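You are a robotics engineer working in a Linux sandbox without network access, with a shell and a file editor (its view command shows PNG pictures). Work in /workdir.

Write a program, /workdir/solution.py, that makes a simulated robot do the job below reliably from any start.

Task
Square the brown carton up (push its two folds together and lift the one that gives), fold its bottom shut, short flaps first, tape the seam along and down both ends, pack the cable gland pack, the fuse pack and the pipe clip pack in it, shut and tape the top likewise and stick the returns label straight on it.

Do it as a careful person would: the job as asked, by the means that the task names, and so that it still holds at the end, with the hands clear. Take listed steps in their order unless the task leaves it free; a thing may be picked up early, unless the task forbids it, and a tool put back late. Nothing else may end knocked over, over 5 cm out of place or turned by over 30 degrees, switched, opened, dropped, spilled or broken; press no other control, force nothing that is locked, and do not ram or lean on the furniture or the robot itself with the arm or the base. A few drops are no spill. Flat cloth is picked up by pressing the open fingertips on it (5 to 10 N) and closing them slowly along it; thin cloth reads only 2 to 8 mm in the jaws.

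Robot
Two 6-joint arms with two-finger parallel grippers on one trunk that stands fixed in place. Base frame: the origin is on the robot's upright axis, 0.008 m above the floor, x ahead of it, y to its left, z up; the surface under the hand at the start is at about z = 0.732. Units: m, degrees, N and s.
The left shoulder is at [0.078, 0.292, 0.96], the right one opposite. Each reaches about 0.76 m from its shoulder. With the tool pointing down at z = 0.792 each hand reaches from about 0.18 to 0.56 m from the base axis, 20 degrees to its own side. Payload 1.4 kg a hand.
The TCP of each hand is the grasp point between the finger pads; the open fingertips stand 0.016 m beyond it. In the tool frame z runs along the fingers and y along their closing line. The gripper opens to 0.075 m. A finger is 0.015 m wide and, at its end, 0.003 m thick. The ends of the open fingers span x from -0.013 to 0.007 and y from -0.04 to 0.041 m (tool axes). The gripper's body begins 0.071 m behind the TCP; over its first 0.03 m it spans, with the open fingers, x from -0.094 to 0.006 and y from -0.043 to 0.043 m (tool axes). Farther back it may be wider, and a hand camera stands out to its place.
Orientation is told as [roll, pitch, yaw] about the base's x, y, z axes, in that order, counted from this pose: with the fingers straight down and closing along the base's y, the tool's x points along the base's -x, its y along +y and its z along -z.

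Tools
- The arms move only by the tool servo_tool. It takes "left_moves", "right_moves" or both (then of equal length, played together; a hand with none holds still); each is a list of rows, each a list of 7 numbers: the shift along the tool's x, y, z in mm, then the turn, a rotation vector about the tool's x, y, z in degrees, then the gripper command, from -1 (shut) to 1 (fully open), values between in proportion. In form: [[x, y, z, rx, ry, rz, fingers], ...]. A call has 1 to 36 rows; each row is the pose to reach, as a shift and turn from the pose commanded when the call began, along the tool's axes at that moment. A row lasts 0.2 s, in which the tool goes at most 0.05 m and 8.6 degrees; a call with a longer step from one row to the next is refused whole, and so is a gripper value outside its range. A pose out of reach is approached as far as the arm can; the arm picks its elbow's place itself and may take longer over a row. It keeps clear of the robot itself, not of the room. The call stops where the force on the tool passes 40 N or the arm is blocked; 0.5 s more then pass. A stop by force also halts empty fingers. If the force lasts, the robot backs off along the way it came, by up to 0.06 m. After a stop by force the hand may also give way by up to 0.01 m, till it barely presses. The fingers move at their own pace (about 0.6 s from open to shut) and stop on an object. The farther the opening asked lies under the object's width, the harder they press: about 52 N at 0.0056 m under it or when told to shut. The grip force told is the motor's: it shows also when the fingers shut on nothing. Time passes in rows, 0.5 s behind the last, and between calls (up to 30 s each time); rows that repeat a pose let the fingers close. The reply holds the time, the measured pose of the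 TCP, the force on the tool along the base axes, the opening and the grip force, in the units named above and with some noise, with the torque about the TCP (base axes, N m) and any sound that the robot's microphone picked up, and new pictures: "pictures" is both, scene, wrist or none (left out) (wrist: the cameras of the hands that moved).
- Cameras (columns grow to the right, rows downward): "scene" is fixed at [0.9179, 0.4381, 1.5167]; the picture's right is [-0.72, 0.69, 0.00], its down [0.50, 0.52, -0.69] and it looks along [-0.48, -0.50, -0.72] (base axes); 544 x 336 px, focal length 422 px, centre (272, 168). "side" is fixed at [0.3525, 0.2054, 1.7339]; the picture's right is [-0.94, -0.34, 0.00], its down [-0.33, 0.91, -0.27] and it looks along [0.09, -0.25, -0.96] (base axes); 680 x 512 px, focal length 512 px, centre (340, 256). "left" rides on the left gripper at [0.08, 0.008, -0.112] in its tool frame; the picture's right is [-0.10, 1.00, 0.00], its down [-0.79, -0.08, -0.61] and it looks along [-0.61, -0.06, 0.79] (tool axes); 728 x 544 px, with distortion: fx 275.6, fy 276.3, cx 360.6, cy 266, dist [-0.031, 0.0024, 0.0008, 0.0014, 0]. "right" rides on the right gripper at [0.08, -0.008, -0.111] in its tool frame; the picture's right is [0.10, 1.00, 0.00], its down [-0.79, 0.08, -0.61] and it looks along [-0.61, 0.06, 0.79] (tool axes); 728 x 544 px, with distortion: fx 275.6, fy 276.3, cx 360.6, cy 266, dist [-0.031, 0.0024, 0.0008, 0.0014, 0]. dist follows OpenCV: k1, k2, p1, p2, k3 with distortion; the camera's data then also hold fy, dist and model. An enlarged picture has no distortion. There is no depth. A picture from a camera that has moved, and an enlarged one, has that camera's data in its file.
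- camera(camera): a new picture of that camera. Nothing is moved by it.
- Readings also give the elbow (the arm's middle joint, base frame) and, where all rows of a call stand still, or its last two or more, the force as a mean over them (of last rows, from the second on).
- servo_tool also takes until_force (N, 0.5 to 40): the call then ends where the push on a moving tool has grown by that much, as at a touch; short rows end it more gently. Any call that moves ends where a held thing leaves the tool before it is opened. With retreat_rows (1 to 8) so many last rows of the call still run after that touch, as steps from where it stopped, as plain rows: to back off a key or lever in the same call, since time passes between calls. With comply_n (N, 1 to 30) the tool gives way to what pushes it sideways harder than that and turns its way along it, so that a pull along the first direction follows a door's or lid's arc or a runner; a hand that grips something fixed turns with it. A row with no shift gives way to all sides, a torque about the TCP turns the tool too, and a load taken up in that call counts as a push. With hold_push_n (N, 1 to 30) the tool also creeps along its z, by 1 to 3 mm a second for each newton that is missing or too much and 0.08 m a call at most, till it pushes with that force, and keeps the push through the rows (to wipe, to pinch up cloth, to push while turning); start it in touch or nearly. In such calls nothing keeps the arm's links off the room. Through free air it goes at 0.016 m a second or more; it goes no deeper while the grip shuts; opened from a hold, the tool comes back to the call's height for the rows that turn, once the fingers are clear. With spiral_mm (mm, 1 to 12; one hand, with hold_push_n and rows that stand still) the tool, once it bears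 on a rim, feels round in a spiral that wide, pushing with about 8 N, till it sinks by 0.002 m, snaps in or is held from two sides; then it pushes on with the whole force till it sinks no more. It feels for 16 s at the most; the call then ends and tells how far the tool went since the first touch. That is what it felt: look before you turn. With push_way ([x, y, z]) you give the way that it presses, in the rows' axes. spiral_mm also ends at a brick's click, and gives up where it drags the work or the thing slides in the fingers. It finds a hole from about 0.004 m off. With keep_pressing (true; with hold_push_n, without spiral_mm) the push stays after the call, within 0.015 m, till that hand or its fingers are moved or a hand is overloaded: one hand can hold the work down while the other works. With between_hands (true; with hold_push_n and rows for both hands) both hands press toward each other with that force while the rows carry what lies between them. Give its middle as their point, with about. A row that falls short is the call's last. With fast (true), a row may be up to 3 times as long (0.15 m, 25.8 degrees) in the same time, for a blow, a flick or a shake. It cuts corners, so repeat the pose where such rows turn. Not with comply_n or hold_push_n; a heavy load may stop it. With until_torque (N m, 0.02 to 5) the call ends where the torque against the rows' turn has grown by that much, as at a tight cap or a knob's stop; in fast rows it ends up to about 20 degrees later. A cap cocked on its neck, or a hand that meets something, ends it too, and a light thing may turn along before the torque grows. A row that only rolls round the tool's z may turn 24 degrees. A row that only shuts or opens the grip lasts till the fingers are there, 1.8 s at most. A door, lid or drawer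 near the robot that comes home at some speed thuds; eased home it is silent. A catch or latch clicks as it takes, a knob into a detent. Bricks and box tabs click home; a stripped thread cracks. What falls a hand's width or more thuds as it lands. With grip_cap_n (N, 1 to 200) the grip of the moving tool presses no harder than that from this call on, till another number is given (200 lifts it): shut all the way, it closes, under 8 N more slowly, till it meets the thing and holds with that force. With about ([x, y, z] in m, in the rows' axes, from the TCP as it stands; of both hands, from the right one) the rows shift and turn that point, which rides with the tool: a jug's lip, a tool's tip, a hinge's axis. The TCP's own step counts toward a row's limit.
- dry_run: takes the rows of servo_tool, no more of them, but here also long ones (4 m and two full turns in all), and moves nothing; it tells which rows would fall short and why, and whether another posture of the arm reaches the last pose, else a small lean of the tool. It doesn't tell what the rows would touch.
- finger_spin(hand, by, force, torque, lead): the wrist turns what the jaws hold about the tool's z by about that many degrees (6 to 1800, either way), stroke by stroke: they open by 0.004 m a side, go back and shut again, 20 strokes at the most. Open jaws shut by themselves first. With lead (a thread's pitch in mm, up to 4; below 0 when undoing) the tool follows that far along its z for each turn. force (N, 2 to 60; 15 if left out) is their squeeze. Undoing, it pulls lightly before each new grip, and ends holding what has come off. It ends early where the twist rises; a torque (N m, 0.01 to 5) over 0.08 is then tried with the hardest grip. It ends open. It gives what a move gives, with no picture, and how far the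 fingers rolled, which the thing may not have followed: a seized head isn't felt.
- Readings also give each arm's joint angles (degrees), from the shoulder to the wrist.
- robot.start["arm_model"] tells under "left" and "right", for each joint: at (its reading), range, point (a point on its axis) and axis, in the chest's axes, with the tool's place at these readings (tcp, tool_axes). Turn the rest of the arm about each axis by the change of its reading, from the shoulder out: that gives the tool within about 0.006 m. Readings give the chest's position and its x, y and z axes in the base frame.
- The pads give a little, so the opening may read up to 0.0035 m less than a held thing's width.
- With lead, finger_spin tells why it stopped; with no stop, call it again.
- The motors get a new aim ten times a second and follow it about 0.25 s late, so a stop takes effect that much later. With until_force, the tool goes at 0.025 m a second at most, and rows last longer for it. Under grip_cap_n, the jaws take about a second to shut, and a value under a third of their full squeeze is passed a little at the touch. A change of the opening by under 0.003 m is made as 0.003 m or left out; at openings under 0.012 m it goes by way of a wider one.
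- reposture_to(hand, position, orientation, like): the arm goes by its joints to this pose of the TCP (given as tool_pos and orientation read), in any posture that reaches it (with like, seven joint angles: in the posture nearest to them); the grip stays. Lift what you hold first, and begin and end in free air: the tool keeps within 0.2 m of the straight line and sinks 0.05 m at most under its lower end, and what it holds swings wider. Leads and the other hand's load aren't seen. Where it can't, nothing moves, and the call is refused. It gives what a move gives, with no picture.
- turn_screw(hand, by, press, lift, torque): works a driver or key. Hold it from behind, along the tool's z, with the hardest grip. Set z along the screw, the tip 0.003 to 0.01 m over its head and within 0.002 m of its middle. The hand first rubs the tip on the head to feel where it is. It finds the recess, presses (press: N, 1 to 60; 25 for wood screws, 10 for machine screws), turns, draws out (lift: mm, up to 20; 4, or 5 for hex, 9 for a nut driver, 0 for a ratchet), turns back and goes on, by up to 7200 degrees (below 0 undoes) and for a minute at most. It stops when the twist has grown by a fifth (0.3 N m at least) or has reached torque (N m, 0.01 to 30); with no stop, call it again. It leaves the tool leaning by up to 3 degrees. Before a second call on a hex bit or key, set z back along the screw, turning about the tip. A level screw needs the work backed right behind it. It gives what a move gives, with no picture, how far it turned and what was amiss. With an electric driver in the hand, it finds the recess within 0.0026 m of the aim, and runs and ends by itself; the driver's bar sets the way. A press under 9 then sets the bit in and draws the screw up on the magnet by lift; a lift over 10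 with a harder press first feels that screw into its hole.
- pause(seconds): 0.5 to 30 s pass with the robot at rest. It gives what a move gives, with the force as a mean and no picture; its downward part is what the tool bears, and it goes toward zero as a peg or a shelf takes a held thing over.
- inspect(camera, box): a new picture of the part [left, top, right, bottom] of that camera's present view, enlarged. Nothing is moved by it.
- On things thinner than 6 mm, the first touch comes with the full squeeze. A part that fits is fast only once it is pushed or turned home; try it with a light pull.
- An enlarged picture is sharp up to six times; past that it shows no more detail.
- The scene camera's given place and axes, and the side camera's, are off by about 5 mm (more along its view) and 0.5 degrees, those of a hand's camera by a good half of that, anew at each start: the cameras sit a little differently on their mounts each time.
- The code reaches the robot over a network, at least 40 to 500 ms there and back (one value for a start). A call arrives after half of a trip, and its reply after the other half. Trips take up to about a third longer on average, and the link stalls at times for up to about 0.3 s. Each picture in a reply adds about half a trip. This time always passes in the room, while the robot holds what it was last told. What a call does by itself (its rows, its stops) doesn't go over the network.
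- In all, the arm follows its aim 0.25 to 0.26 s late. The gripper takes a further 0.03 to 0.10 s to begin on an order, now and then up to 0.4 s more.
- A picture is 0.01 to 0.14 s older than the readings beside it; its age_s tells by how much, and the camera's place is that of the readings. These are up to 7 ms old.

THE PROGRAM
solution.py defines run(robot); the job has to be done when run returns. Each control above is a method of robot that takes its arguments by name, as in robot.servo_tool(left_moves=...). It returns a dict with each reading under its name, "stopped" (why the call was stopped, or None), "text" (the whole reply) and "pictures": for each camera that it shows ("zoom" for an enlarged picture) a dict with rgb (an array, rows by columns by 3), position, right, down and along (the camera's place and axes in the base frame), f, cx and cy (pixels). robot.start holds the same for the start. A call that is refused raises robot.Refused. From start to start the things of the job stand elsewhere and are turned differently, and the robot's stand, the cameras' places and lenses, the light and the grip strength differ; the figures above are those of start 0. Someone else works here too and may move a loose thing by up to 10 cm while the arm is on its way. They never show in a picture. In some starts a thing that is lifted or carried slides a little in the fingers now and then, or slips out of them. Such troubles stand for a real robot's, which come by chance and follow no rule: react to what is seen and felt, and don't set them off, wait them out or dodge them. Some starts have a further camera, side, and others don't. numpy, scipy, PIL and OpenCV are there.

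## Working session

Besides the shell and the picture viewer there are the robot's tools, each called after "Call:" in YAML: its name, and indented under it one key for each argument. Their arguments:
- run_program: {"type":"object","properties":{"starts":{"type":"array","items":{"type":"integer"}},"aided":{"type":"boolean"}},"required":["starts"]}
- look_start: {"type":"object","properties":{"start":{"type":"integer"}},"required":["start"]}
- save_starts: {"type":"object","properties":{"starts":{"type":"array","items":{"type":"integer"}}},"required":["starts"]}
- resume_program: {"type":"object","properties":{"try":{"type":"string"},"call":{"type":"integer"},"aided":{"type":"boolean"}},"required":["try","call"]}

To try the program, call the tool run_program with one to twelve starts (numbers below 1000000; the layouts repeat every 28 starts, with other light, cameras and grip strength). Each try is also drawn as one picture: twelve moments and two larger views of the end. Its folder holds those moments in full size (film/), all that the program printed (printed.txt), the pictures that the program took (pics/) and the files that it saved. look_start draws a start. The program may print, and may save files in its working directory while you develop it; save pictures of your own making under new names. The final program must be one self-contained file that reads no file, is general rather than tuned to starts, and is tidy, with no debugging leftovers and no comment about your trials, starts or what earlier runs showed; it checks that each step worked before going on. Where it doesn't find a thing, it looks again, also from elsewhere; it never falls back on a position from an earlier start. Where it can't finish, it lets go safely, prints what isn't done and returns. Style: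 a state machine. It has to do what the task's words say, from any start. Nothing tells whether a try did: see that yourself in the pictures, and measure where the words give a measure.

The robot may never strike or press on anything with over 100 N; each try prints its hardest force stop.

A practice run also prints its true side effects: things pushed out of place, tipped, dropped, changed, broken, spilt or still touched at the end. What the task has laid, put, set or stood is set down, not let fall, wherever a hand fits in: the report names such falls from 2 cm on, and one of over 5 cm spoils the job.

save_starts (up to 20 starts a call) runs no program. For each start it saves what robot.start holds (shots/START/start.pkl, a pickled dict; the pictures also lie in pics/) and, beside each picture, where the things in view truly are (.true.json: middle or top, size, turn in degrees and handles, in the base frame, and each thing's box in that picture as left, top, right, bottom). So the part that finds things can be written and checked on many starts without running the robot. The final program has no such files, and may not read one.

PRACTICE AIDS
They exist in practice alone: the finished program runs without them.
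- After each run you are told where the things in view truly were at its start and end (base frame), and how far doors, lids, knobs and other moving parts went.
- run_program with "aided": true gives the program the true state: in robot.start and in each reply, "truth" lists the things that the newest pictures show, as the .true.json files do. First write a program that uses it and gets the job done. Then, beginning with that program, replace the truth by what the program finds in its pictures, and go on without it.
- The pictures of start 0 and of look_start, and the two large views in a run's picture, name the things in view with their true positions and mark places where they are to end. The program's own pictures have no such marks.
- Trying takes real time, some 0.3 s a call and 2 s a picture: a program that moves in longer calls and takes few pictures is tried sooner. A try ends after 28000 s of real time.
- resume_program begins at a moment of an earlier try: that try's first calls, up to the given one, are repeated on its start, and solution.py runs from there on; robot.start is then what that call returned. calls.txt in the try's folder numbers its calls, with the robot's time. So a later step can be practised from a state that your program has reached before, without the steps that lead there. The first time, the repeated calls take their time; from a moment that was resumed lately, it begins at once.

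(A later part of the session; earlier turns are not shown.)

View /workdir/v/m.png

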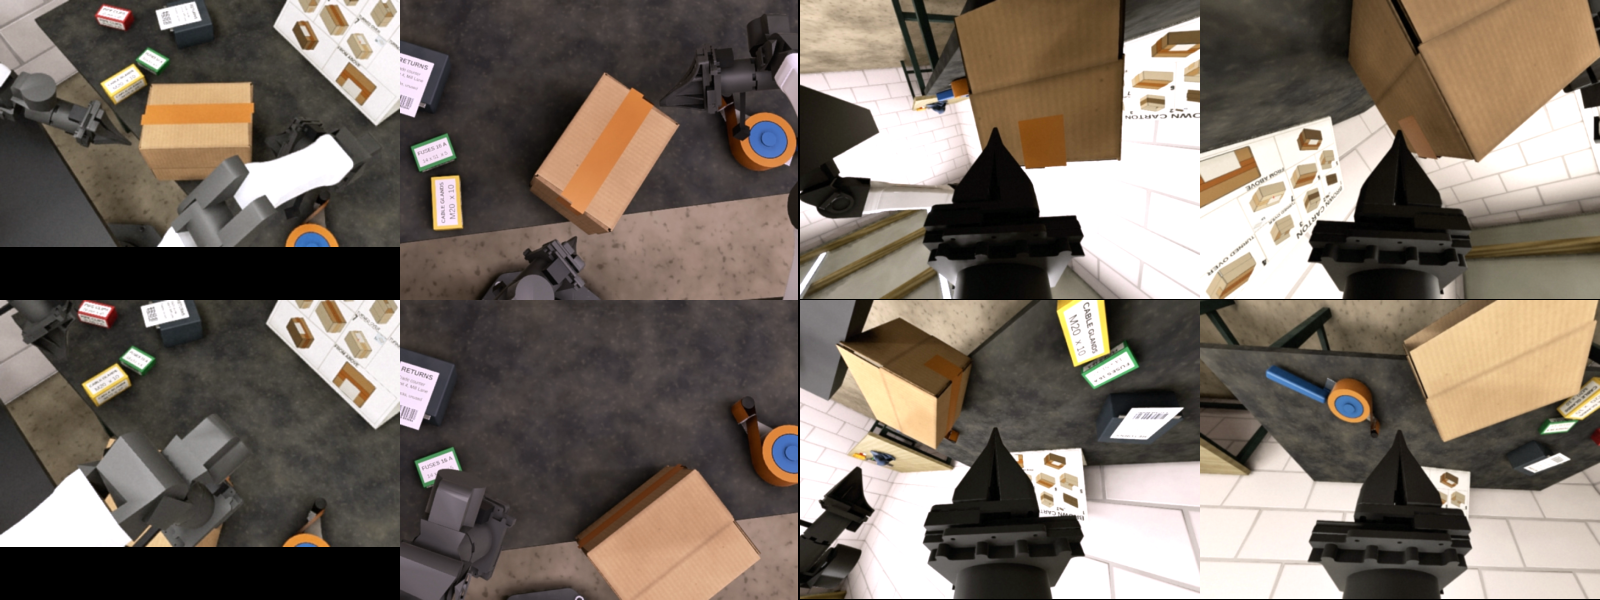

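```bash
cd /workdir; cat slips.py tn.py; grep -n "PIVOT\|ON_ITS_SIDE" step*.py plan.py room.py core.py; ls runs | wc -l; ls runs | tail -80 | tr '\n' ' '
```

```text
import re,glob,sys
for f in sorted(glob.glob('runs/*/log.txt')):
    run=f.split('/')[1]
    if int(run[:3])<int(sys.argv[1]): continue
    out=[];n=0;st=''
    for l in open(f):
        if l[0]=='=': st=l.split()[2]
        m=re.match(r"~ (\d+) hold (.*)",l)
        if m:
            n+=1
            v=re.match(r"\('(-?\d+),(-?\d+),(-?\d+)'",m[2])
            if not v or max(abs(int(x)) for x in v.groups())>7: out.append(f"{st}@{m[1]}:{v and ','.join(v.groups())} t{l.strip().split()[-1][:-1]}")
        if 'left the tool' in l and st!='fold_long_flaps': out.append(f"{st}@{l.split()[1]}:LEFT")
        if 'slipped from' in l: out.append(f"{st}@{l.split()[1]}:LOST")
    if n: print(run.replace('start',''),n,' '.join(out)[:330])
exec(open('ld.py').read())
import re,os
for d in sorted(sum((glob.glob('runs/%s_start*'%a) for a in sys.argv[1:]),[])):
    if not os.path.exists(d+'/log.txt'): continue
    L=open(d+'/log.txt').read().split('\n'); i=[k for k,l in enumerate(L) if re.match(r'= \d+ turn ',l)]
    if not i: continue
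    ns=[int(l.split()[0]) for l in L[i[0]:] if ' lead ' in l][:7]; out=[]
    for k,n,b in mk.records(d[5:]):
        if k=='move' and n in ns[2:]:
            e=loads(b); T=e['truth']; c=lambda s:np.array(T['brown carton'+s]['centre']); ok=all('brown carton'+s in e['fresh'] for s in ('',' back wall',' left wall'))
            m=(c('')+c(' back wall'))/2; x=unit(m-c(' left wall')); y=unit(c('')-c(' back wall')); l,r=e['arms']
            if n==ns[2]: s=np.sign((app(l.T,TIP)-m)@y); att='z %s r %s'%(fmt(l.T[:3,2]@np.column_stack([x,cross(Z,x),Z]),10),fmt(r.T[:3,2]@np.column_stack([x,cross(Z,x),Z]),10))
            R=aim(cross(x,s*y),x=x)
            out.append('%s/%s e%.0f%s'%(fmt(((app(l.T,TIP)-m)@R)[1:],1000),fmt(((app(r.T,TIP+.008*X)-m)@R)[1:],1000),l.error()[2]*1000,'' if ok else '?'))
    print(d[5:].replace('start',''),att,' | '.join(out))
step4.py:5:PIVOT, ON_ITS_SIDE = (0, 0.04, 0.007), pose((0, 0.03, 0.079), rot(Z, -12) @ rot(X, 90))
279
137_start104 137_start105 137_start106 137_start95 137_start96 137_start97 137_start98 137_start99 138_start98 139_start101 140_start99 141_start99 142_start99 143_start99 144_start100 144_start103 144_start105 144_start107 144_start108 144_start95 144_start96 144_start97 145_start400 145_start401 145_start402 145_start403 145_start404 145_start405 145_start406 145_start407 146_start408 146_start409 147_start410 147_start411 147_start412 147_start413 147_start414 147_start415 147_start416 147_start417 148_start410 148_start411 148_start416 148_start417 149_start105 150_start105 151_start105 152_start105 153_start105 154_start416 155_start417 156_start417 157_start418 157_start419 157_start420 157_start421 157_start422 157_start423 157_start424 157_start425 158_start426 158_start427 158_start428 158_start429 158_start430 158_start431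 158_start432 158_start447 159_start447 160_start447 161_start447 162_start447 163_start433 163_start434 163_start435 163_start436 163_start437 163_start438 163_start439 163_start475 
```

```bash
cd /workdir && cat plan.py && sed -n 1,470p core.py
```

```text
# ---------------------------------------------------------------- choosing how to hold the tool

ATTITUDES = np.array([rot(Z, az) @ rot(Y, -lean) @ rot(Z, spin - az) @ DOWN for lean in range(0, 91, 10)
                      for az in np.linspace(0, 360, max(1, round(36 * sin(lean))), endpoint=False)
                      for spin in range(0, 360, 15)])


def at(points, R, contact=TIP):
    """Tool poses, one for each attitude and point, that bring the contact to the points."""
    points = np.reshape(points, (-1, 3))
    T = np.zeros(R.shape[:-2] + (len(points), 4, 4))
    T[..., :3, :3] = R[..., None, :, :]
    T[..., :3, 3] = points - (R @ contact)[..., None, :]
    T[..., 3, 3] = 1
    return T


class Options:
    """Sequences of poses by which an arm could do a step, rated by how well they keep from the arm's
    limits and from the obstacles, which are given for each pose. The fingers' ends may touch things."""

    def __init__(self, arm, poses, obstacles, gaps=0.0, cost=0.0, most=400, touch=True):
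        poses = np.asarray(poses)
        free = arm.leeway(poses).min(1)
        cost = cost + 3 * np.exp(-free.clip(0) / 7)
        order = np.array([k for k in np.argsort(cost) if free[k] > 3], int)
        if len(order) > most:
            order = order[(np.linspace(0, 1, most) ** 2 * (len(order) - most)).astype(int) + np.arange(most)]
        if not len(order):
            raise Setback('the %s arm cannot reach' % arm.name)
        q = ik(arm.sign, poses[order])[0]
        balls = np.stack([arm.balls(q[:, k], g) for k, g in enumerate(np.broadcast_to(gaps, q.shape[1]))], 1)
        rest = np.delete(balls, [0, 1, 10, 11], -2) if touch else balls
        wanted = np.linalg.norm(rest[0, 0, :, :3] - app(poses[order[0], 0], TIP), axis=-1)
        wanted = np.clip(0.3 * wanted, 0.005 if touch else 0.02, 0.03)
        room = np.min([(o.distance(rest[:, k, :, :3]) - rest[:, k, :, 3]) / wanted
                       for k, some in enumerate(obstacles) for o in some + TRUNK], (0, 2))
        fits = room > -0.1
        if not fits.any():
            raise Setback('the %s arm has no room' % arm.name)
        self.poses, self.balls = poses[order][fits], balls[fits]
        self.cost = (cost[order] + 3 * np.exp(-3 * room))[fits]
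        self.rating = np.full(len(poses), np.inf)
        self.rating[order[fits]] = self.cost

    def beside(self, balls):
        """The costs with the other arm's balls, given for each pose, in the way."""
        room = np.min([(Balls(theirs).distance(mine[..., :3]) - mine[..., 3]).min(1)
                       for mine, theirs in zip(np.swapaxes(self.balls, 0, 1), cycle(balls))], 0)
        return self.cost + 4 * np.exp(-room / 0.015), room

    def best(self, balls=None):
        cost, room = (self.cost, np.ones(len(self.cost))) if balls is None else self.beside(balls)
        k = cost.argmin()
        if room[k] < 0.004:
            raise Setback('the arms would be in each other\'s way')
        return Plan(self.poses[k], self.balls[k], cost[k])


Plan = namedtuple('Plan', 'poses balls cost')


def together(a, b):
    """The best plans for two arms that go through their poses side by side."""
    found = []
    for i in {0, a.beside(b.balls[b.cost.argmin()])[0].argmin()}:
        for _ in range(2):
            j = b.beside(a.balls[i])[0].argmin()
            cost = a.beside(b.balls[j])[0]
            i = cost.argmin()
        found.append((cost[i] + b.cost[j], j))
    j = min(found)[1]
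    return a.best(b.balls[j]), Plan(b.poses[j], b.balls[j], b.cost[j])


def leaning(toward, within):
    """The attitudes whose fingers point within an angle of a direction, and a cost for how far they are off it."""
    along = ATTITUDES[:, :, 2] @ unit(toward)
    return ATTITUDES[along > cos(within)], 1 - along[along > cos(within)]


def gripping(toward, within, firmly=False):
    """Those of them in which the fingertips grip a face in that direction. Their edge on the camera's side is slippery,
    and the bevels on their backs do not grip firmly."""
    R, off = leaning(toward, within)
    x, y, z = (toward @ R).T
    on_bevel = np.abs(heading((z, np.abs(y))) - 49) < 7
    grips = (x < 0.55 * z) & (x > -0.8 * z) & ~(on_bevel & firmly)
    return R[grips], off[grips]


# ---------------------------------------------------------------- the carton

LENGTH, WIDTH, FLAP, BOARD, SLOT = 0.22, 0.15, 0.075, 0.004, 0.006
FLAT, OPENED, SHUT = 2, (0, 0, 0, 0), (90, 90, 90, 90)      # angles: of the corners at first, and of the flaps


def cuboid(size, middle=(0, 0, 0)):
    return np.array([(x, y, z) for x in (-0.5, 0.5) for y in (-0.5, 0.5) for z in (-0.5, 0.5)]) * size + middle


def flap_frame(B, side, angle=0.0, corner=90.0):
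    """The frame of an upper flap: origin on its hinge, z toward its edge, x out of its outer face. B is the
    carton's frame, with x along the seam toward the right. Sides count from there: 0 and 2 are the short ones."""
    if side % 2:
        hinge = pose((0.075 * cos(corner), 0.075 * sin(corner), 0.0505), rot(Z, 90))
    else:
        hinge = pose((0.11, 0, 0.047), rot(Z, corner - 90))
    return B @ np.diag([-1, -1, 1, 1] if side > 1 else [1] * 4) @ hinge @ pose((BOARD / 2, 0, 0), rot(Y, -angle))


def carton_pieces(B, upper=OPENED, lower=OPENED, corner=90.0):
    """The corners of the walls and flaps."""
    pieces = []
    for side in range(4):
        span, height = (LENGTH, 0.101) if side % 2 else (WIDTH, 0.094)
        pieces.append(app(flap_frame(B, side, 0, corner), cuboid((BOARD, span, height), (0, 0, -height / 2))))
        flap = cuboid((BOARD, span - SLOT, FLAP), (0, 0, FLAP / 2))
        pieces.append(app(flap_frame(B, side, upper[side], corner), flap))
        pieces.append(app(flap_frame(B @ np.diag([1, 1, -1, 1]), side, lower[side], corner), flap))
    return pieces


def carton_blocks(B, angles=OPENED):
    """Walls and upper flaps of the standing carton. A flap whose angle is None is left out."""
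    blocks = []
    for side, angle in enumerate(angles):
        span = LENGTH if side % 2 else WIDTH
        blocks.append(Block(flap_frame(B, side), (BOARD, span, 0.175), (0, 0, -0.0875)))
        if angle is not None:
            blocks.append(Block(flap_frame(B, side, angle), (BOARD, span, FLAP), (0, 0, FLAP / 2)))
    return blocks


def rim(length, width, z=0.0):
    """Points all round a rectangle."""
    t = np.linspace(-0.5, 0.5, 9)
    return np.array([p for a in t for b in (-0.5, 0.5) for p in ((a * length, b * width, z), (b * length, a * width, z))])


def spacing(poses, points, obstacles):
    """How far the points of a thing keep from the obstacles at each of its poses."""
    placed = np.swapaxes(poses[..., :3, :3] @ points.T, -1, -2) + poses[..., None, :3, 3]
    return np.min([o.distance(placed).min(-1) for o in obstacles], 0)


def places(xs, ys, yaws, z):
    return np.array([pose((x, y, z), R) for R in [rot(Z, yaw) for yaw in yaws] for x in xs for y in ys])
"""Squares a carton up, folds and tapes its bottom, packs it, folds and tapes its top and labels it.

The job is a state machine (class Job, at the end). Each state moves, then checks by sight or feel that it has
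worked, and raises a Setback if not. Before it come the geometry, the soft arms, the planning of hand poses,
the fitting of shapes to pictures and the plans for each step. Units are metres, degrees and newtons.
"""
import re
from collections import Counter, namedtuple
from contextlib import suppress
from copy import copy
from itertools import cycle, product

import cv2
import numpy as np
from scipy.optimize import least_squares
from scipy.spatial.distance import cdist
from scipy.spatial.transform import Rotation

X, Y, Z = np.eye(3)
DOWN = np.diag([-1.0, 1.0, -1.0])


class Setback(Exception):
    """A step did not come out as it should."""


# ---------------------------------------------------------------- geometry

def unit(v):
    v = np.asarray(v, float)
    return v / np.linalg.norm(v)


def cross(a, b):
    a, b = np.asarray(a, float), np.asarray(b, float)
    return a[..., [1, 2, 0]] * b[..., [2, 0, 1]] - a[..., [2, 0, 1]] * b[..., [1, 2, 0]]


def sin(deg):
    return np.sin(np.radians(deg))


def cos(deg):
    return np.cos(np.radians(deg))


def wrap(deg, period=360):
    return (deg + period / 2) % period - period / 2


def heading(v):
    return np.degrees(np.arctan2(v[1], v[0]))


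def rot(axis, deg):
    x, y, z = unit(axis)
    K = np.array([[0, -z, y], [z, 0, -x], [-y, x, 0]])
    return np.eye(3) + sin(deg) * K + (1 - cos(deg)) * K @ K


def rotvec(R):
    return Rotation.from_matrix(R).as_rotvec(degrees=True)


def rpy(roll, pitch, yaw):
    return rot(Z, yaw) @ rot(Y, pitch) @ rot(X, roll) @ DOWN


def aim(z, x=None, y=None):
    """Axes whose z is given and whose x (or y) lies as near as it can to the one given."""
    z = unit(z)
    x = unit(cross(cross(z, x) if y is None else y, z))
    return np.column_stack([x, cross(z, x), z])


def pose(p=(0, 0, 0), R=None):
    T = np.eye(4)
    T[:3, 3] = p
    if R is not None:
        T[:3, :3] = R
    return T


def inv(T):
    return pose(-T[:3, :3].T @ T[:3, 3], T[:3, :3].T)


def app(T, p):
    return np.asarray(p, float) @ T[:3, :3].T + T[:3, 3]


def shifted(T, d):
    return pose(T[:3, 3] + d, T[:3, :3])


def turned(T, point, axis, deg):
    R = rot(axis, deg)
    return pose(point - R @ point, R) @ T


def apart(A, B):
    """Distance and angle between two poses."""
    c = (np.trace(A[:3, :3].T @ B[:3, :3]) - 1) / 2
    return np.linalg.norm(A[:3, 3] - B[:3, 3]), np.degrees(np.arccos(np.clip(c, -1, 1)))


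def blend(A, B, t):
    w = rotvec(A[:3, :3].T @ B[:3, :3])
    R = A[:3, :3] @ Rotation.from_rotvec(w * t, degrees=True).as_matrix()
    return pose(A[:3, 3] * (1 - t) + B[:3, 3] * t, R)


# ---------------------------------------------------------------- the arms

JOINT_LOW = np.array([-148, -88, 2, -88, 2, -118.0])
JOINT_HIGH = np.array([173, 118, 175, 88, 178, 118.0])
STIFFNESS = np.array([80, 80, 80, 10, 10, 10.0])        # N m per radian
DEAD_BAND = np.array([0.1, 0.6, 0.5, 0.6, 0.4, 0.3])    # degrees by which friction holds a joint back
LEAST_BEND = 12                                         # an elbow that is stretched straight may lock
MOST_TRIM = np.array([2, 2, 2, 7, 7, 7])
UPPER_ARM, FOREARM, WRIST_LINK, ELBOW_OFFSET = 0.264, 0.2522, 0.074, np.radians(13.76)
WRIST = np.array([-0.0441, 0, -0.1664])                 # in tool axes
TIP = np.array([0, 0, 0.016])
OPEN = 0.075


def dot(a, b):
    return (a * b).sum(-1)


def ik(sign, T, least_bend=0):
    """Joint angles of the left (+1) or right (-1) arm for tool poses, and the reach left over."""
    x, z = T[..., :3, 0], T[..., :3, 2]
    W = T[..., :3, 3] + T[..., :3, :3] @ WRIST - [0.06, 0.3 * sign, 0.96]
    az = np.arctan2(W[..., 1], W[..., 0])
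    out = np.multiply.outer(np.cos(az), X) + np.multiply.outer(np.sin(az), Y)
    phi = np.arctan2(dot(z, out), z[..., 2]) % (2 * np.pi)
    r = dot(W, out) - 0.02 - WRIST_LINK * np.sin(phi)
    h = W[..., 2] - WRIST_LINK * np.cos(phi)
    span = np.hypot(r, h)
    bend = np.arccos(np.clip((span ** 2 - UPPER_ARM ** 2 - FOREARM ** 2) / (2 * UPPER_ARM * FOREARM), -1, cos(least_bend)))
    q2 = np.arctan2(r, h) - np.arctan2(FOREARM * np.sin(bend), UPPER_ARM + FOREARM * np.cos(bend))
    q3 = bend + ELBOW_OFFSET
    q5 = np.pi / 2 + sign * np.arcsin(np.clip(cross(out, z)[..., 2], -1, 1))
    a5 = -np.cos(phi)[..., None] * out + np.multiply.outer(np.sin(phi), Z)
    q6 = sign * np.arctan2(dot(cross(a5, x), z), -dot(a5, x))
    return np.degrees(np.stack([-sign * az, q2, q3, phi - q2 - q3, q5, q6], -1)), UPPER_ARM + FOREARM - span


def fk(sign, q):
    """Tool poses for joint angles, with a point on and the direction of each joint's axis."""
    q = np.moveaxis(np.radians(q), -1, 0)[..., None]
    out = np.cos(q[0]) * X - sign * np.sin(q[0]) * Y
    side = cross(Z, out)

    def lean(a):
        return np.sin(a) * out + np.cos(a) * Z

    base = np.array([0.06, 0.3 * sign, 0.96]) + 0 * out
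    shoulder = base + 0.02 * out
    elbow = shoulder + UPPER_ARM * lean(q[1])
    cuff = elbow + FOREARM * lean(q[1] + q[2] - ELBOW_OFFSET)
    phi = q[1] + q[2] + q[3]
    wrist = cuff + WRIST_LINK * lean(phi)
    a5 = lean(phi - np.pi / 2)
    z = np.sin(q[4]) * lean(phi) - sign * np.cos(q[4]) * side
    x = sign * np.sin(q[5]) * cross(z, a5) - np.cos(q[5]) * a5
    T = np.zeros(x.shape[:-1] + (4, 4))
    T[..., :3, :] = np.stack([x, cross(z, x), z, wrist - WRIST[0] * x - WRIST[2] * z], -1)
    T[..., 3, 3] = 1
    return (T, np.stack([base, shoulder, elbow, cuff, wrist, wrist], -2),
            np.stack([0 * out - sign * Z, side, side, side, sign * a5, -sign * z], -2))


# Balls (x, y, z, radius; millimetres, tool axes) that enclose one finger and the rest of the hand.
FINGER_BALLS = np.array([(1, 1, 12, 5), (-3, 2, 0, 8), (-3, 4, -16, 9), (-18, 4, -18, 9), (-6, 10, -34, 12),
                         (-30, 10, -36, 12), (-8, 13, -55, 14), (-33, 13, -55, 14), (-58, 13, -55, 14),
                         (-83, 13, -60, 14)]) / 1000
HAND_BALLS = np.array([(x, y, -75, 18) for x in (-9, -44, -79) for y in (-30, 0, 30)]
                      + [(-44, 0, z, 34) for z in (-105, -135, -165, -190)]
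                      + [(x, 0, -122, 10) for x in (0, 20, 40, 60)] + [(87, 0, -122, 17), (-83, 0, -100, 20)]) / 1000


class Block:
    """An oriented box that the arms keep clear of."""

    def __init__(self, T, size, middle=(0, 0, 0)):
        self.T, self.half = T @ pose(middle), np.asarray(size, float) / 2

    def distance(self, points):
        d = np.abs((points - self.T[:3, 3]) @ self.T[:3, :3]) - self.half
        return np.linalg.norm(np.maximum(d, 0), axis=-1) + np.minimum(d.max(-1), 0)


class Balls:
    """Balls (x, y, z, radius) that an arm keeps clear of."""

    def __init__(self, balls):
        self.balls = balls

    def distance(self, points):
        parts = np.array_split(points.reshape(-1, 3), 1 + points.size // 15000)
        return np.concatenate([(cdist(part, self.balls[:, :3]) - self.balls[:, 3]).min(1) for part in parts]).reshape(points.shape[:-1])


TRUNK = [Block(pose((0.0, 0, 0.78)), (0.33, 0.86, 0.18)), Block(pose((-0.03, 0, 1.3)), (0.08, 0.08, 1.0)),
         Block(pose((0.06, 0.3, 0.9)), (0.13, 0.13, 0.2)), Block(pose((0.06, -0.3, 0.9)), (0.13, 0.13, 0.2))]


class Way:
    """A waypoint: where the tool is to be, the force it is to exert there and its opening."""

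    def __init__(self, T, force=(0, 0, 0), gap=None):
        self.T, self.force, self.gap = T, np.asarray(force, float), gap


class Arm:
    """One soft arm. Its joints and its foot lie a little off what is told of them, and commands lead
    the wanted pose by what load and friction take away."""

    def __init__(self, name, reply):
        self.name, self.sign = name, 1 if name == 'left' else -1
        self.offset, self.shift = np.zeros(6), np.zeros(3)
        self.read(reply)
        self.order, self.adrift = self.gap, False
        self.carry()
        self.halted()

    def read(self, reply):
        self.told = pose(reply[self.name + '_tool_pos'], rpy(*reply[self.name + '_orientation']))
        self.T = self.truly(self.told)
        self.q = ik(self.sign, self.T)[0]
        self.gap, self.joints = reply[self.name + '_finger_gap'], reply[self.name + '_joint angles']

    def truly(self, told):
        return shifted(fk(self.sign, ik(self.sign, told)[0] + self.offset)[0], self.shift)

    def as_told(self, T):
        return fk(self.sign, ik(self.sign, shifted(T, -self.shift))[0] - self.offset)[0]

    def calibrate(self, offset, shift):
        goal, self.offset, self.shift = self.as_told(self.goal), offset, shift
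        self.T, self.goal = self.truly(self.told), self.truly(goal)
        self.q = ik(self.sign, self.T)[0]

    def leeway(self, T):
        """How far poses are inside the arm's limits, in degrees or millimetres of reach."""
        q, slack = ik(self.sign, pose(-self.shift) @ T)
        return np.minimum(np.minimum(q - self.offset - JOINT_LOW, JOINT_HIGH + self.offset - q).min(-1), slack * 1000 - 3)

    def halted(self):
        self.command, self.goal = self.told, self.T
        self.force, self.lead, self.trim = np.zeros(3), np.zeros(6), np.zeros(6)

    def carry(self, weight=0.0, middle=TIP, contact=TIP, balls=()):
        """Tells the arm what it holds: its weight, middle, working point and shape, in tool axes."""
        self.weight, self.middle, self.contact, self.load = weight, middle, contact, np.reshape(balls, (-1, 4))

    def balls(self, q, gap=None):
        """The balls that enclose the arm and its load at these joint angles."""
        finger = FINGER_BALLS + [0, (self.gap if gap is None else gap) / 2, 0, 0]
        local = np.vstack([finger, finger * [1, -1, 1, 1], HAND_BALLS, self.load])
        T, joints, axes = fk(self.sign, q)
        hand = np.swapaxes(T[..., :3, :3] @ local[:, :3].T, -1, -2) + T[..., None, :3, 3]
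        elbow, cuff, wrist = joints[..., 2, :], joints[..., 3, :], joints[..., 4, :]
        crook = elbow + 0.24 * cross(cuff - elbow, axes[..., 2, :])
        links = [wrist + d * self.sign * axes[..., 4, :] for d in (0.035, 0.065)]
        links += [cuff + t * (crook - cuff) for t in np.linspace(0, 1, 6)] + [elbow]
        middles = np.concatenate([hand, np.stack(links, -2)], -2)
        radii = np.concatenate([local[:, 3], [0.046, 0.046, 0.046, 0.048, 0.052, 0.06, 0.068, 0.068, 0.06]])
        return np.concatenate([middles, np.broadcast_to(radii[:, None], middles.shape[:-1] + (1,))], -1)

    def clearance(self, q, obstacles, gap=None):
        balls = self.balls(q, gap)
        return np.min([(o.distance(balls[..., :3]) - balls[..., 3]).min(-1) for o in obstacles], 0)

    def route(self, T, obstacles, other, gap, margin=0.025):
        """Poses that lead the arm to T past the obstacles and the other arm when joined in joint space, or None.
        The robot itself judges its arms as they are commanded."""
        obstacles, judged = obstacles + [Balls(other.balls(other.q))], TRUNK + [Balls(other.balls(ik(other.sign, other.command)[0]))]

        def clearance(q):
            return np.minimum(self.clearance(q, obstacles, gap), self.clearance(q - self.offset, judged, gap))

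        ends = np.array([ik(self.sign, self.goal)[0], ik(self.sign, T)[0]])
        room = np.minimum(clearance(ends) - 0.003, margin)

        def free(a, b):
            q = np.linspace(a, b, int(np.abs(b - a).max() / 2.5) + 2)
            need = np.minimum((room + 0.0006 * np.abs(q[:, None] - ends).max(-1)).min(1), margin)
            return (clearance(q) >= need).all()

        if free(*ends):
            return [T]
        rng = np.random.default_rng(0)
        trees, weight = ([[ends[0]]], [[ends[1]]]), np.array([1, 1, 0.8, 0.5, 0.4, 0.2])
        for i in range(1500):
            spread = (8 + i / 15) / np.sqrt(weight)
            q = np.clip(rng.normal(ends[0] + rng.random() * (ends[1] - ends[0]), spread), JOINT_LOW + 8, JOINT_HIGH - 8)
            if q[2] < 25 or np.abs(ik(self.sign, fk(self.sign, q)[0])[0] - q).max() > 1 or not free(q, q):
                continue
            joined = []
            for tree in trees:
                near = sorted(tree, key=lambda path: np.linalg.norm((path[-1] - q) * weight))[:3]
                path = next((path for path in near if free(path[-1], q)), None)
                if path is not None:
                    tree.append(path + [q])
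                    joined.append(path)
            if len(joined) == 2:
                path, at, poses = joined[0] + [q] + joined[1][::-1], 0, []
                while at < len(path) - 1:
                    at = next(k for k in range(len(path) - 1, at, -1) if k == at + 1 or free(path[at], path[k]))
                    poses.append(fk(self.sign, path[at])[0])
                return poses
        return None

    def levers(self, q, point):
        """Motion of a point of the tool per radian of each joint."""
        T, points, axes = fk(self.sign, q)
        return cross(axes, (T[..., :3, :] @ [*point, 1])[..., None, :] - points)

    def pressing(self, poses, force):
        """Where the tool is commanded to when its fingertips exert a force in these poses."""
        q = ik(self.sign, poses)[0]
        return fk(self.sign, q + np.degrees(self.levers(q, TIP) @ force / STIFFNESS))[0]

    def step(self, T, force):
        """Moves the goal on to T and returns the command that brings the tool there."""
        q = ik(self.sign, T)[0]
        change = q - ik(self.sign, self.goal)[0]
        self.lead = np.clip(self.lead + change / 0.4, -1, 1)
        self.trim = self.trim * np.exp(-np.abs(change).max() / 25)
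        self.goal, self.force = T, force
        torque = self.levers(q, self.contact) @ force + self.levers(q, self.middle) @ (self.weight * Z)
        return self.limited(self.as_told(fk(self.sign, q + np.degrees(torque / STIFFNESS) + self.lead * DEAD_BAND + self.trim)[0]))

    def limited(self, command):
        return fk(self.sign, np.clip(ik(self.sign, command, LEAST_BEND)[0], JOINT_LOW - 2, JOINT_HIGH + 2))[0]

    def error(self):
        """Where the contact point is, less where it is meant to be."""
        return app(self.T, self.contact) - app(self.goal, self.contact)

    def correct(self, blocked=()):
        """Works the remaining error into the next command, except along blocked directions."""
        goal = shifted(self.goal, sum((d * (d @ self.error()) for d in blocked), np.zeros(3)))
        miss = ik(self.sign, goal)[0] - self.q
        off = np.abs(miss) > 0.12
        self.trim = np.clip(self.trim + 0.8 * miss * off, -MOST_TRIM, MOST_TRIM)
        self.lead = np.where(off & (miss * self.lead < 0), 0.5 * np.sign(miss), self.lead)

    def resistance(self, direction):
        """The force that the contact point meets along a direction, reckoned from how far it lags."""
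        levers = self.levers(self.q, self.contact)
        give = levers.T / STIFFNESS @ levers @ direction
        return self.force @ direction - give @ self.error() / (give @ give)

    def push(self):
        """The force that the contact point exerts, reckoned from how far the joints are bent."""
        torque = STIFFNESS * np.radians(ik(self.sign, self.command)[0] - ik(self.sign, self.told)[0])
        torque -= self.levers(self.q, self.middle) @ (self.weight * Z)
        trust = 1 / (STIFFNESS * (DEAD_BAND + 0.1))
        return np.linalg.lstsq(self.levers(self.q, self.contact) * trust[:, None], torque * trust, rcond=None)[0]


class Body:
    """Both arms."""

    def __init__(self, robot):
        self.robot, self.heard, self.trail = robot, '', []
        self.left, self.right = self.arms = Arm('left', robot.start), Arm('right', robot.start)

    def take(self, reply):
        for arm in self.arms:
            arm.read(reply)
        self.heard += ' '.join(re.findall('heard: (.*)', reply['text']))
        return reply

    def move(self, left=None, right=None, speed=0.2, rest=0, by_joints=False, **options):
        """Leads the arms through waypoints together."""
        ways = {}
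        for arm, way in ((self.left, left), (self.right, right)):
            if way is not None:
                ways[arm] = [w if isinstance(w, Way) else Way(w) for w in (way if isinstance(way, list) else [way])]
        rows = []
        for i in range(max(map(len, ways.values()))):
            legs = {arm: (Way(arm.goal, arm.force, arm.order), way[min(i, len(way) - 1)]) for arm, way in ways.items()}
            count = max(self.rows_for(arm, a.T, b.T, speed, by_joints) for arm, (a, b) in legs.items())
            self.trail.append({arm: None if by_joints else Way(arm.goal, gap=arm.order) for arm in ways})
            for t in np.arange(1, count + 1) / count:
                rows.append({})
                for arm, (a, b) in legs.items():
                    if by_joints:
                        T = fk(arm.sign, (1 - t) * ik(arm.sign, a.T)[0] + t * ik(arm.sign, b.T)[0])[0]
                    else:
                        T = blend(a.T, b.T, t)
                    arm.order = a.gap if b.gap is None else b.gap if by_joints else (1 - t) * a.gap + t * b.gap
                    rows[-1][arm] = arm.step(T, (1 - t) * a.force + t * b.force), arm.order
        self.play(rows + rows[-1:] * rest, options)

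    @staticmethod
    def rows_for(arm, A, B, speed, by_joints):
        length, angle = apart(A, B)
        if by_joints:
            angle = max(angle, np.abs(ik(arm.sign, A)[0] - ik(arm.sign, B)[0]).max())
        return max(1, int(np.ceil(max(length / (0.2 * speed), angle / min(8.3, 3 + 25 * speed)))))

    def play(self, rows, options):
        """Sends rows of commands. A stop makes both arms slack, so one that only holds still is told its command
        again. Something that slides out of a hand which carries nothing is no reason to stop."""
        moving, through, self.heard, patience = list(rows[0]), True, '', len(rows) + 2
        while rows:
            batch, last = [], {arm: arm.command for arm in rows[0]}
            for row in rows:
                parts = max(self.rows_for(arm, last[arm], T, 0.24, False) for arm, (T, _) in row.items())
                batch += [{arm: (blend(last[arm], T, (k + 1) / parts), gap) for arm, (T, gap) in row.items()}
                          for k in range(parts)]
                last = {arm: T for arm, (T, _) in row.items()}
            moves = {}
            for arm in last:
                steps = [(inv(arm.command) @ row[arm][0], row[arm][1]) for row in batch[:36]]
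                moves[arm.name + '_moves'] = [
                    [*(1000 * D[:3, 3]).tolist(), *rotvec(D[:3, :3]).tolist(), min(1.0, float(2 * gap / OPEN - 1))]
                    for D, gap in steps]
                arm.command = batch[:36][-1][arm][0]
            resting = {arm: arm.told for arm in self.arms if arm not in last}
            reply = self.take(self.robot.servo_tool(**moves, **options))
            stop, rows = reply['stopped'], batch[36:]
            if stop:
                still = {arm: (arm.command, arm.order) for arm in self.arms if arm not in moving and through and patience}
                for arm in self.arms:
                    arm.command, arm.adrift = resting.get(arm, arm.told), True
                through &= 'left the tool' in stop and not any(arm.weight and arm.name + ' hand' in stop for arm in self.arms)
                rows, patience = [still] * bool(still), patience - 1
                if through and patience > 0:
                    rows = [{**still, **row} for row in batch[int(re.search(r'\d+|$', stop).group() or 36):] or batch[-1:]]
            elif 'out of reach' in reply['text']:
                for arm in last:
                    arm.halted()
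                    self.anchor(arm)
                raise Setback('an arm has fallen short')
        if not through:
            for arm in moving:
                arm.halted()
            raise Setback('an arm has been stopped')

    def clear(self, *arms):
        """Notes that these arms are in free air."""
        self.trail.append(dict.fromkeys(arms))

    def go(self, arm, way, **options):
        self.move(**{arm.name: way}, **options)

    def other(self, arm):
        return self.right if arm is self.left else self.left

    def travel(self, arm, T, obstacles, gap=None):
        """Takes an arm to T through free air."""
        poses = arm.route(T, obstacles, self.other(arm), max(arm.gap, gap or 0))
        if poses is None:
            raise Setback('no free way for the %s arm' % arm.name)
        if arm.adrift:
            self.anchor(arm)
        self.go(arm, [Way(P, gap=gap) for P in poses], by_joints=True)

    def settle(self, *arms, within=0.002, blocked=(), tries=3):
        """Corrects the arms until their contact points are where they are meant to be. Returns whether they are."""
        for left in range(tries, -1, -1):
            off = [arm for arm in arms if
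                   np.linalg.norm(arm.error() - sum((d * (d @ arm.error()) for d in blocked), np.zeros(3))) > within]
```

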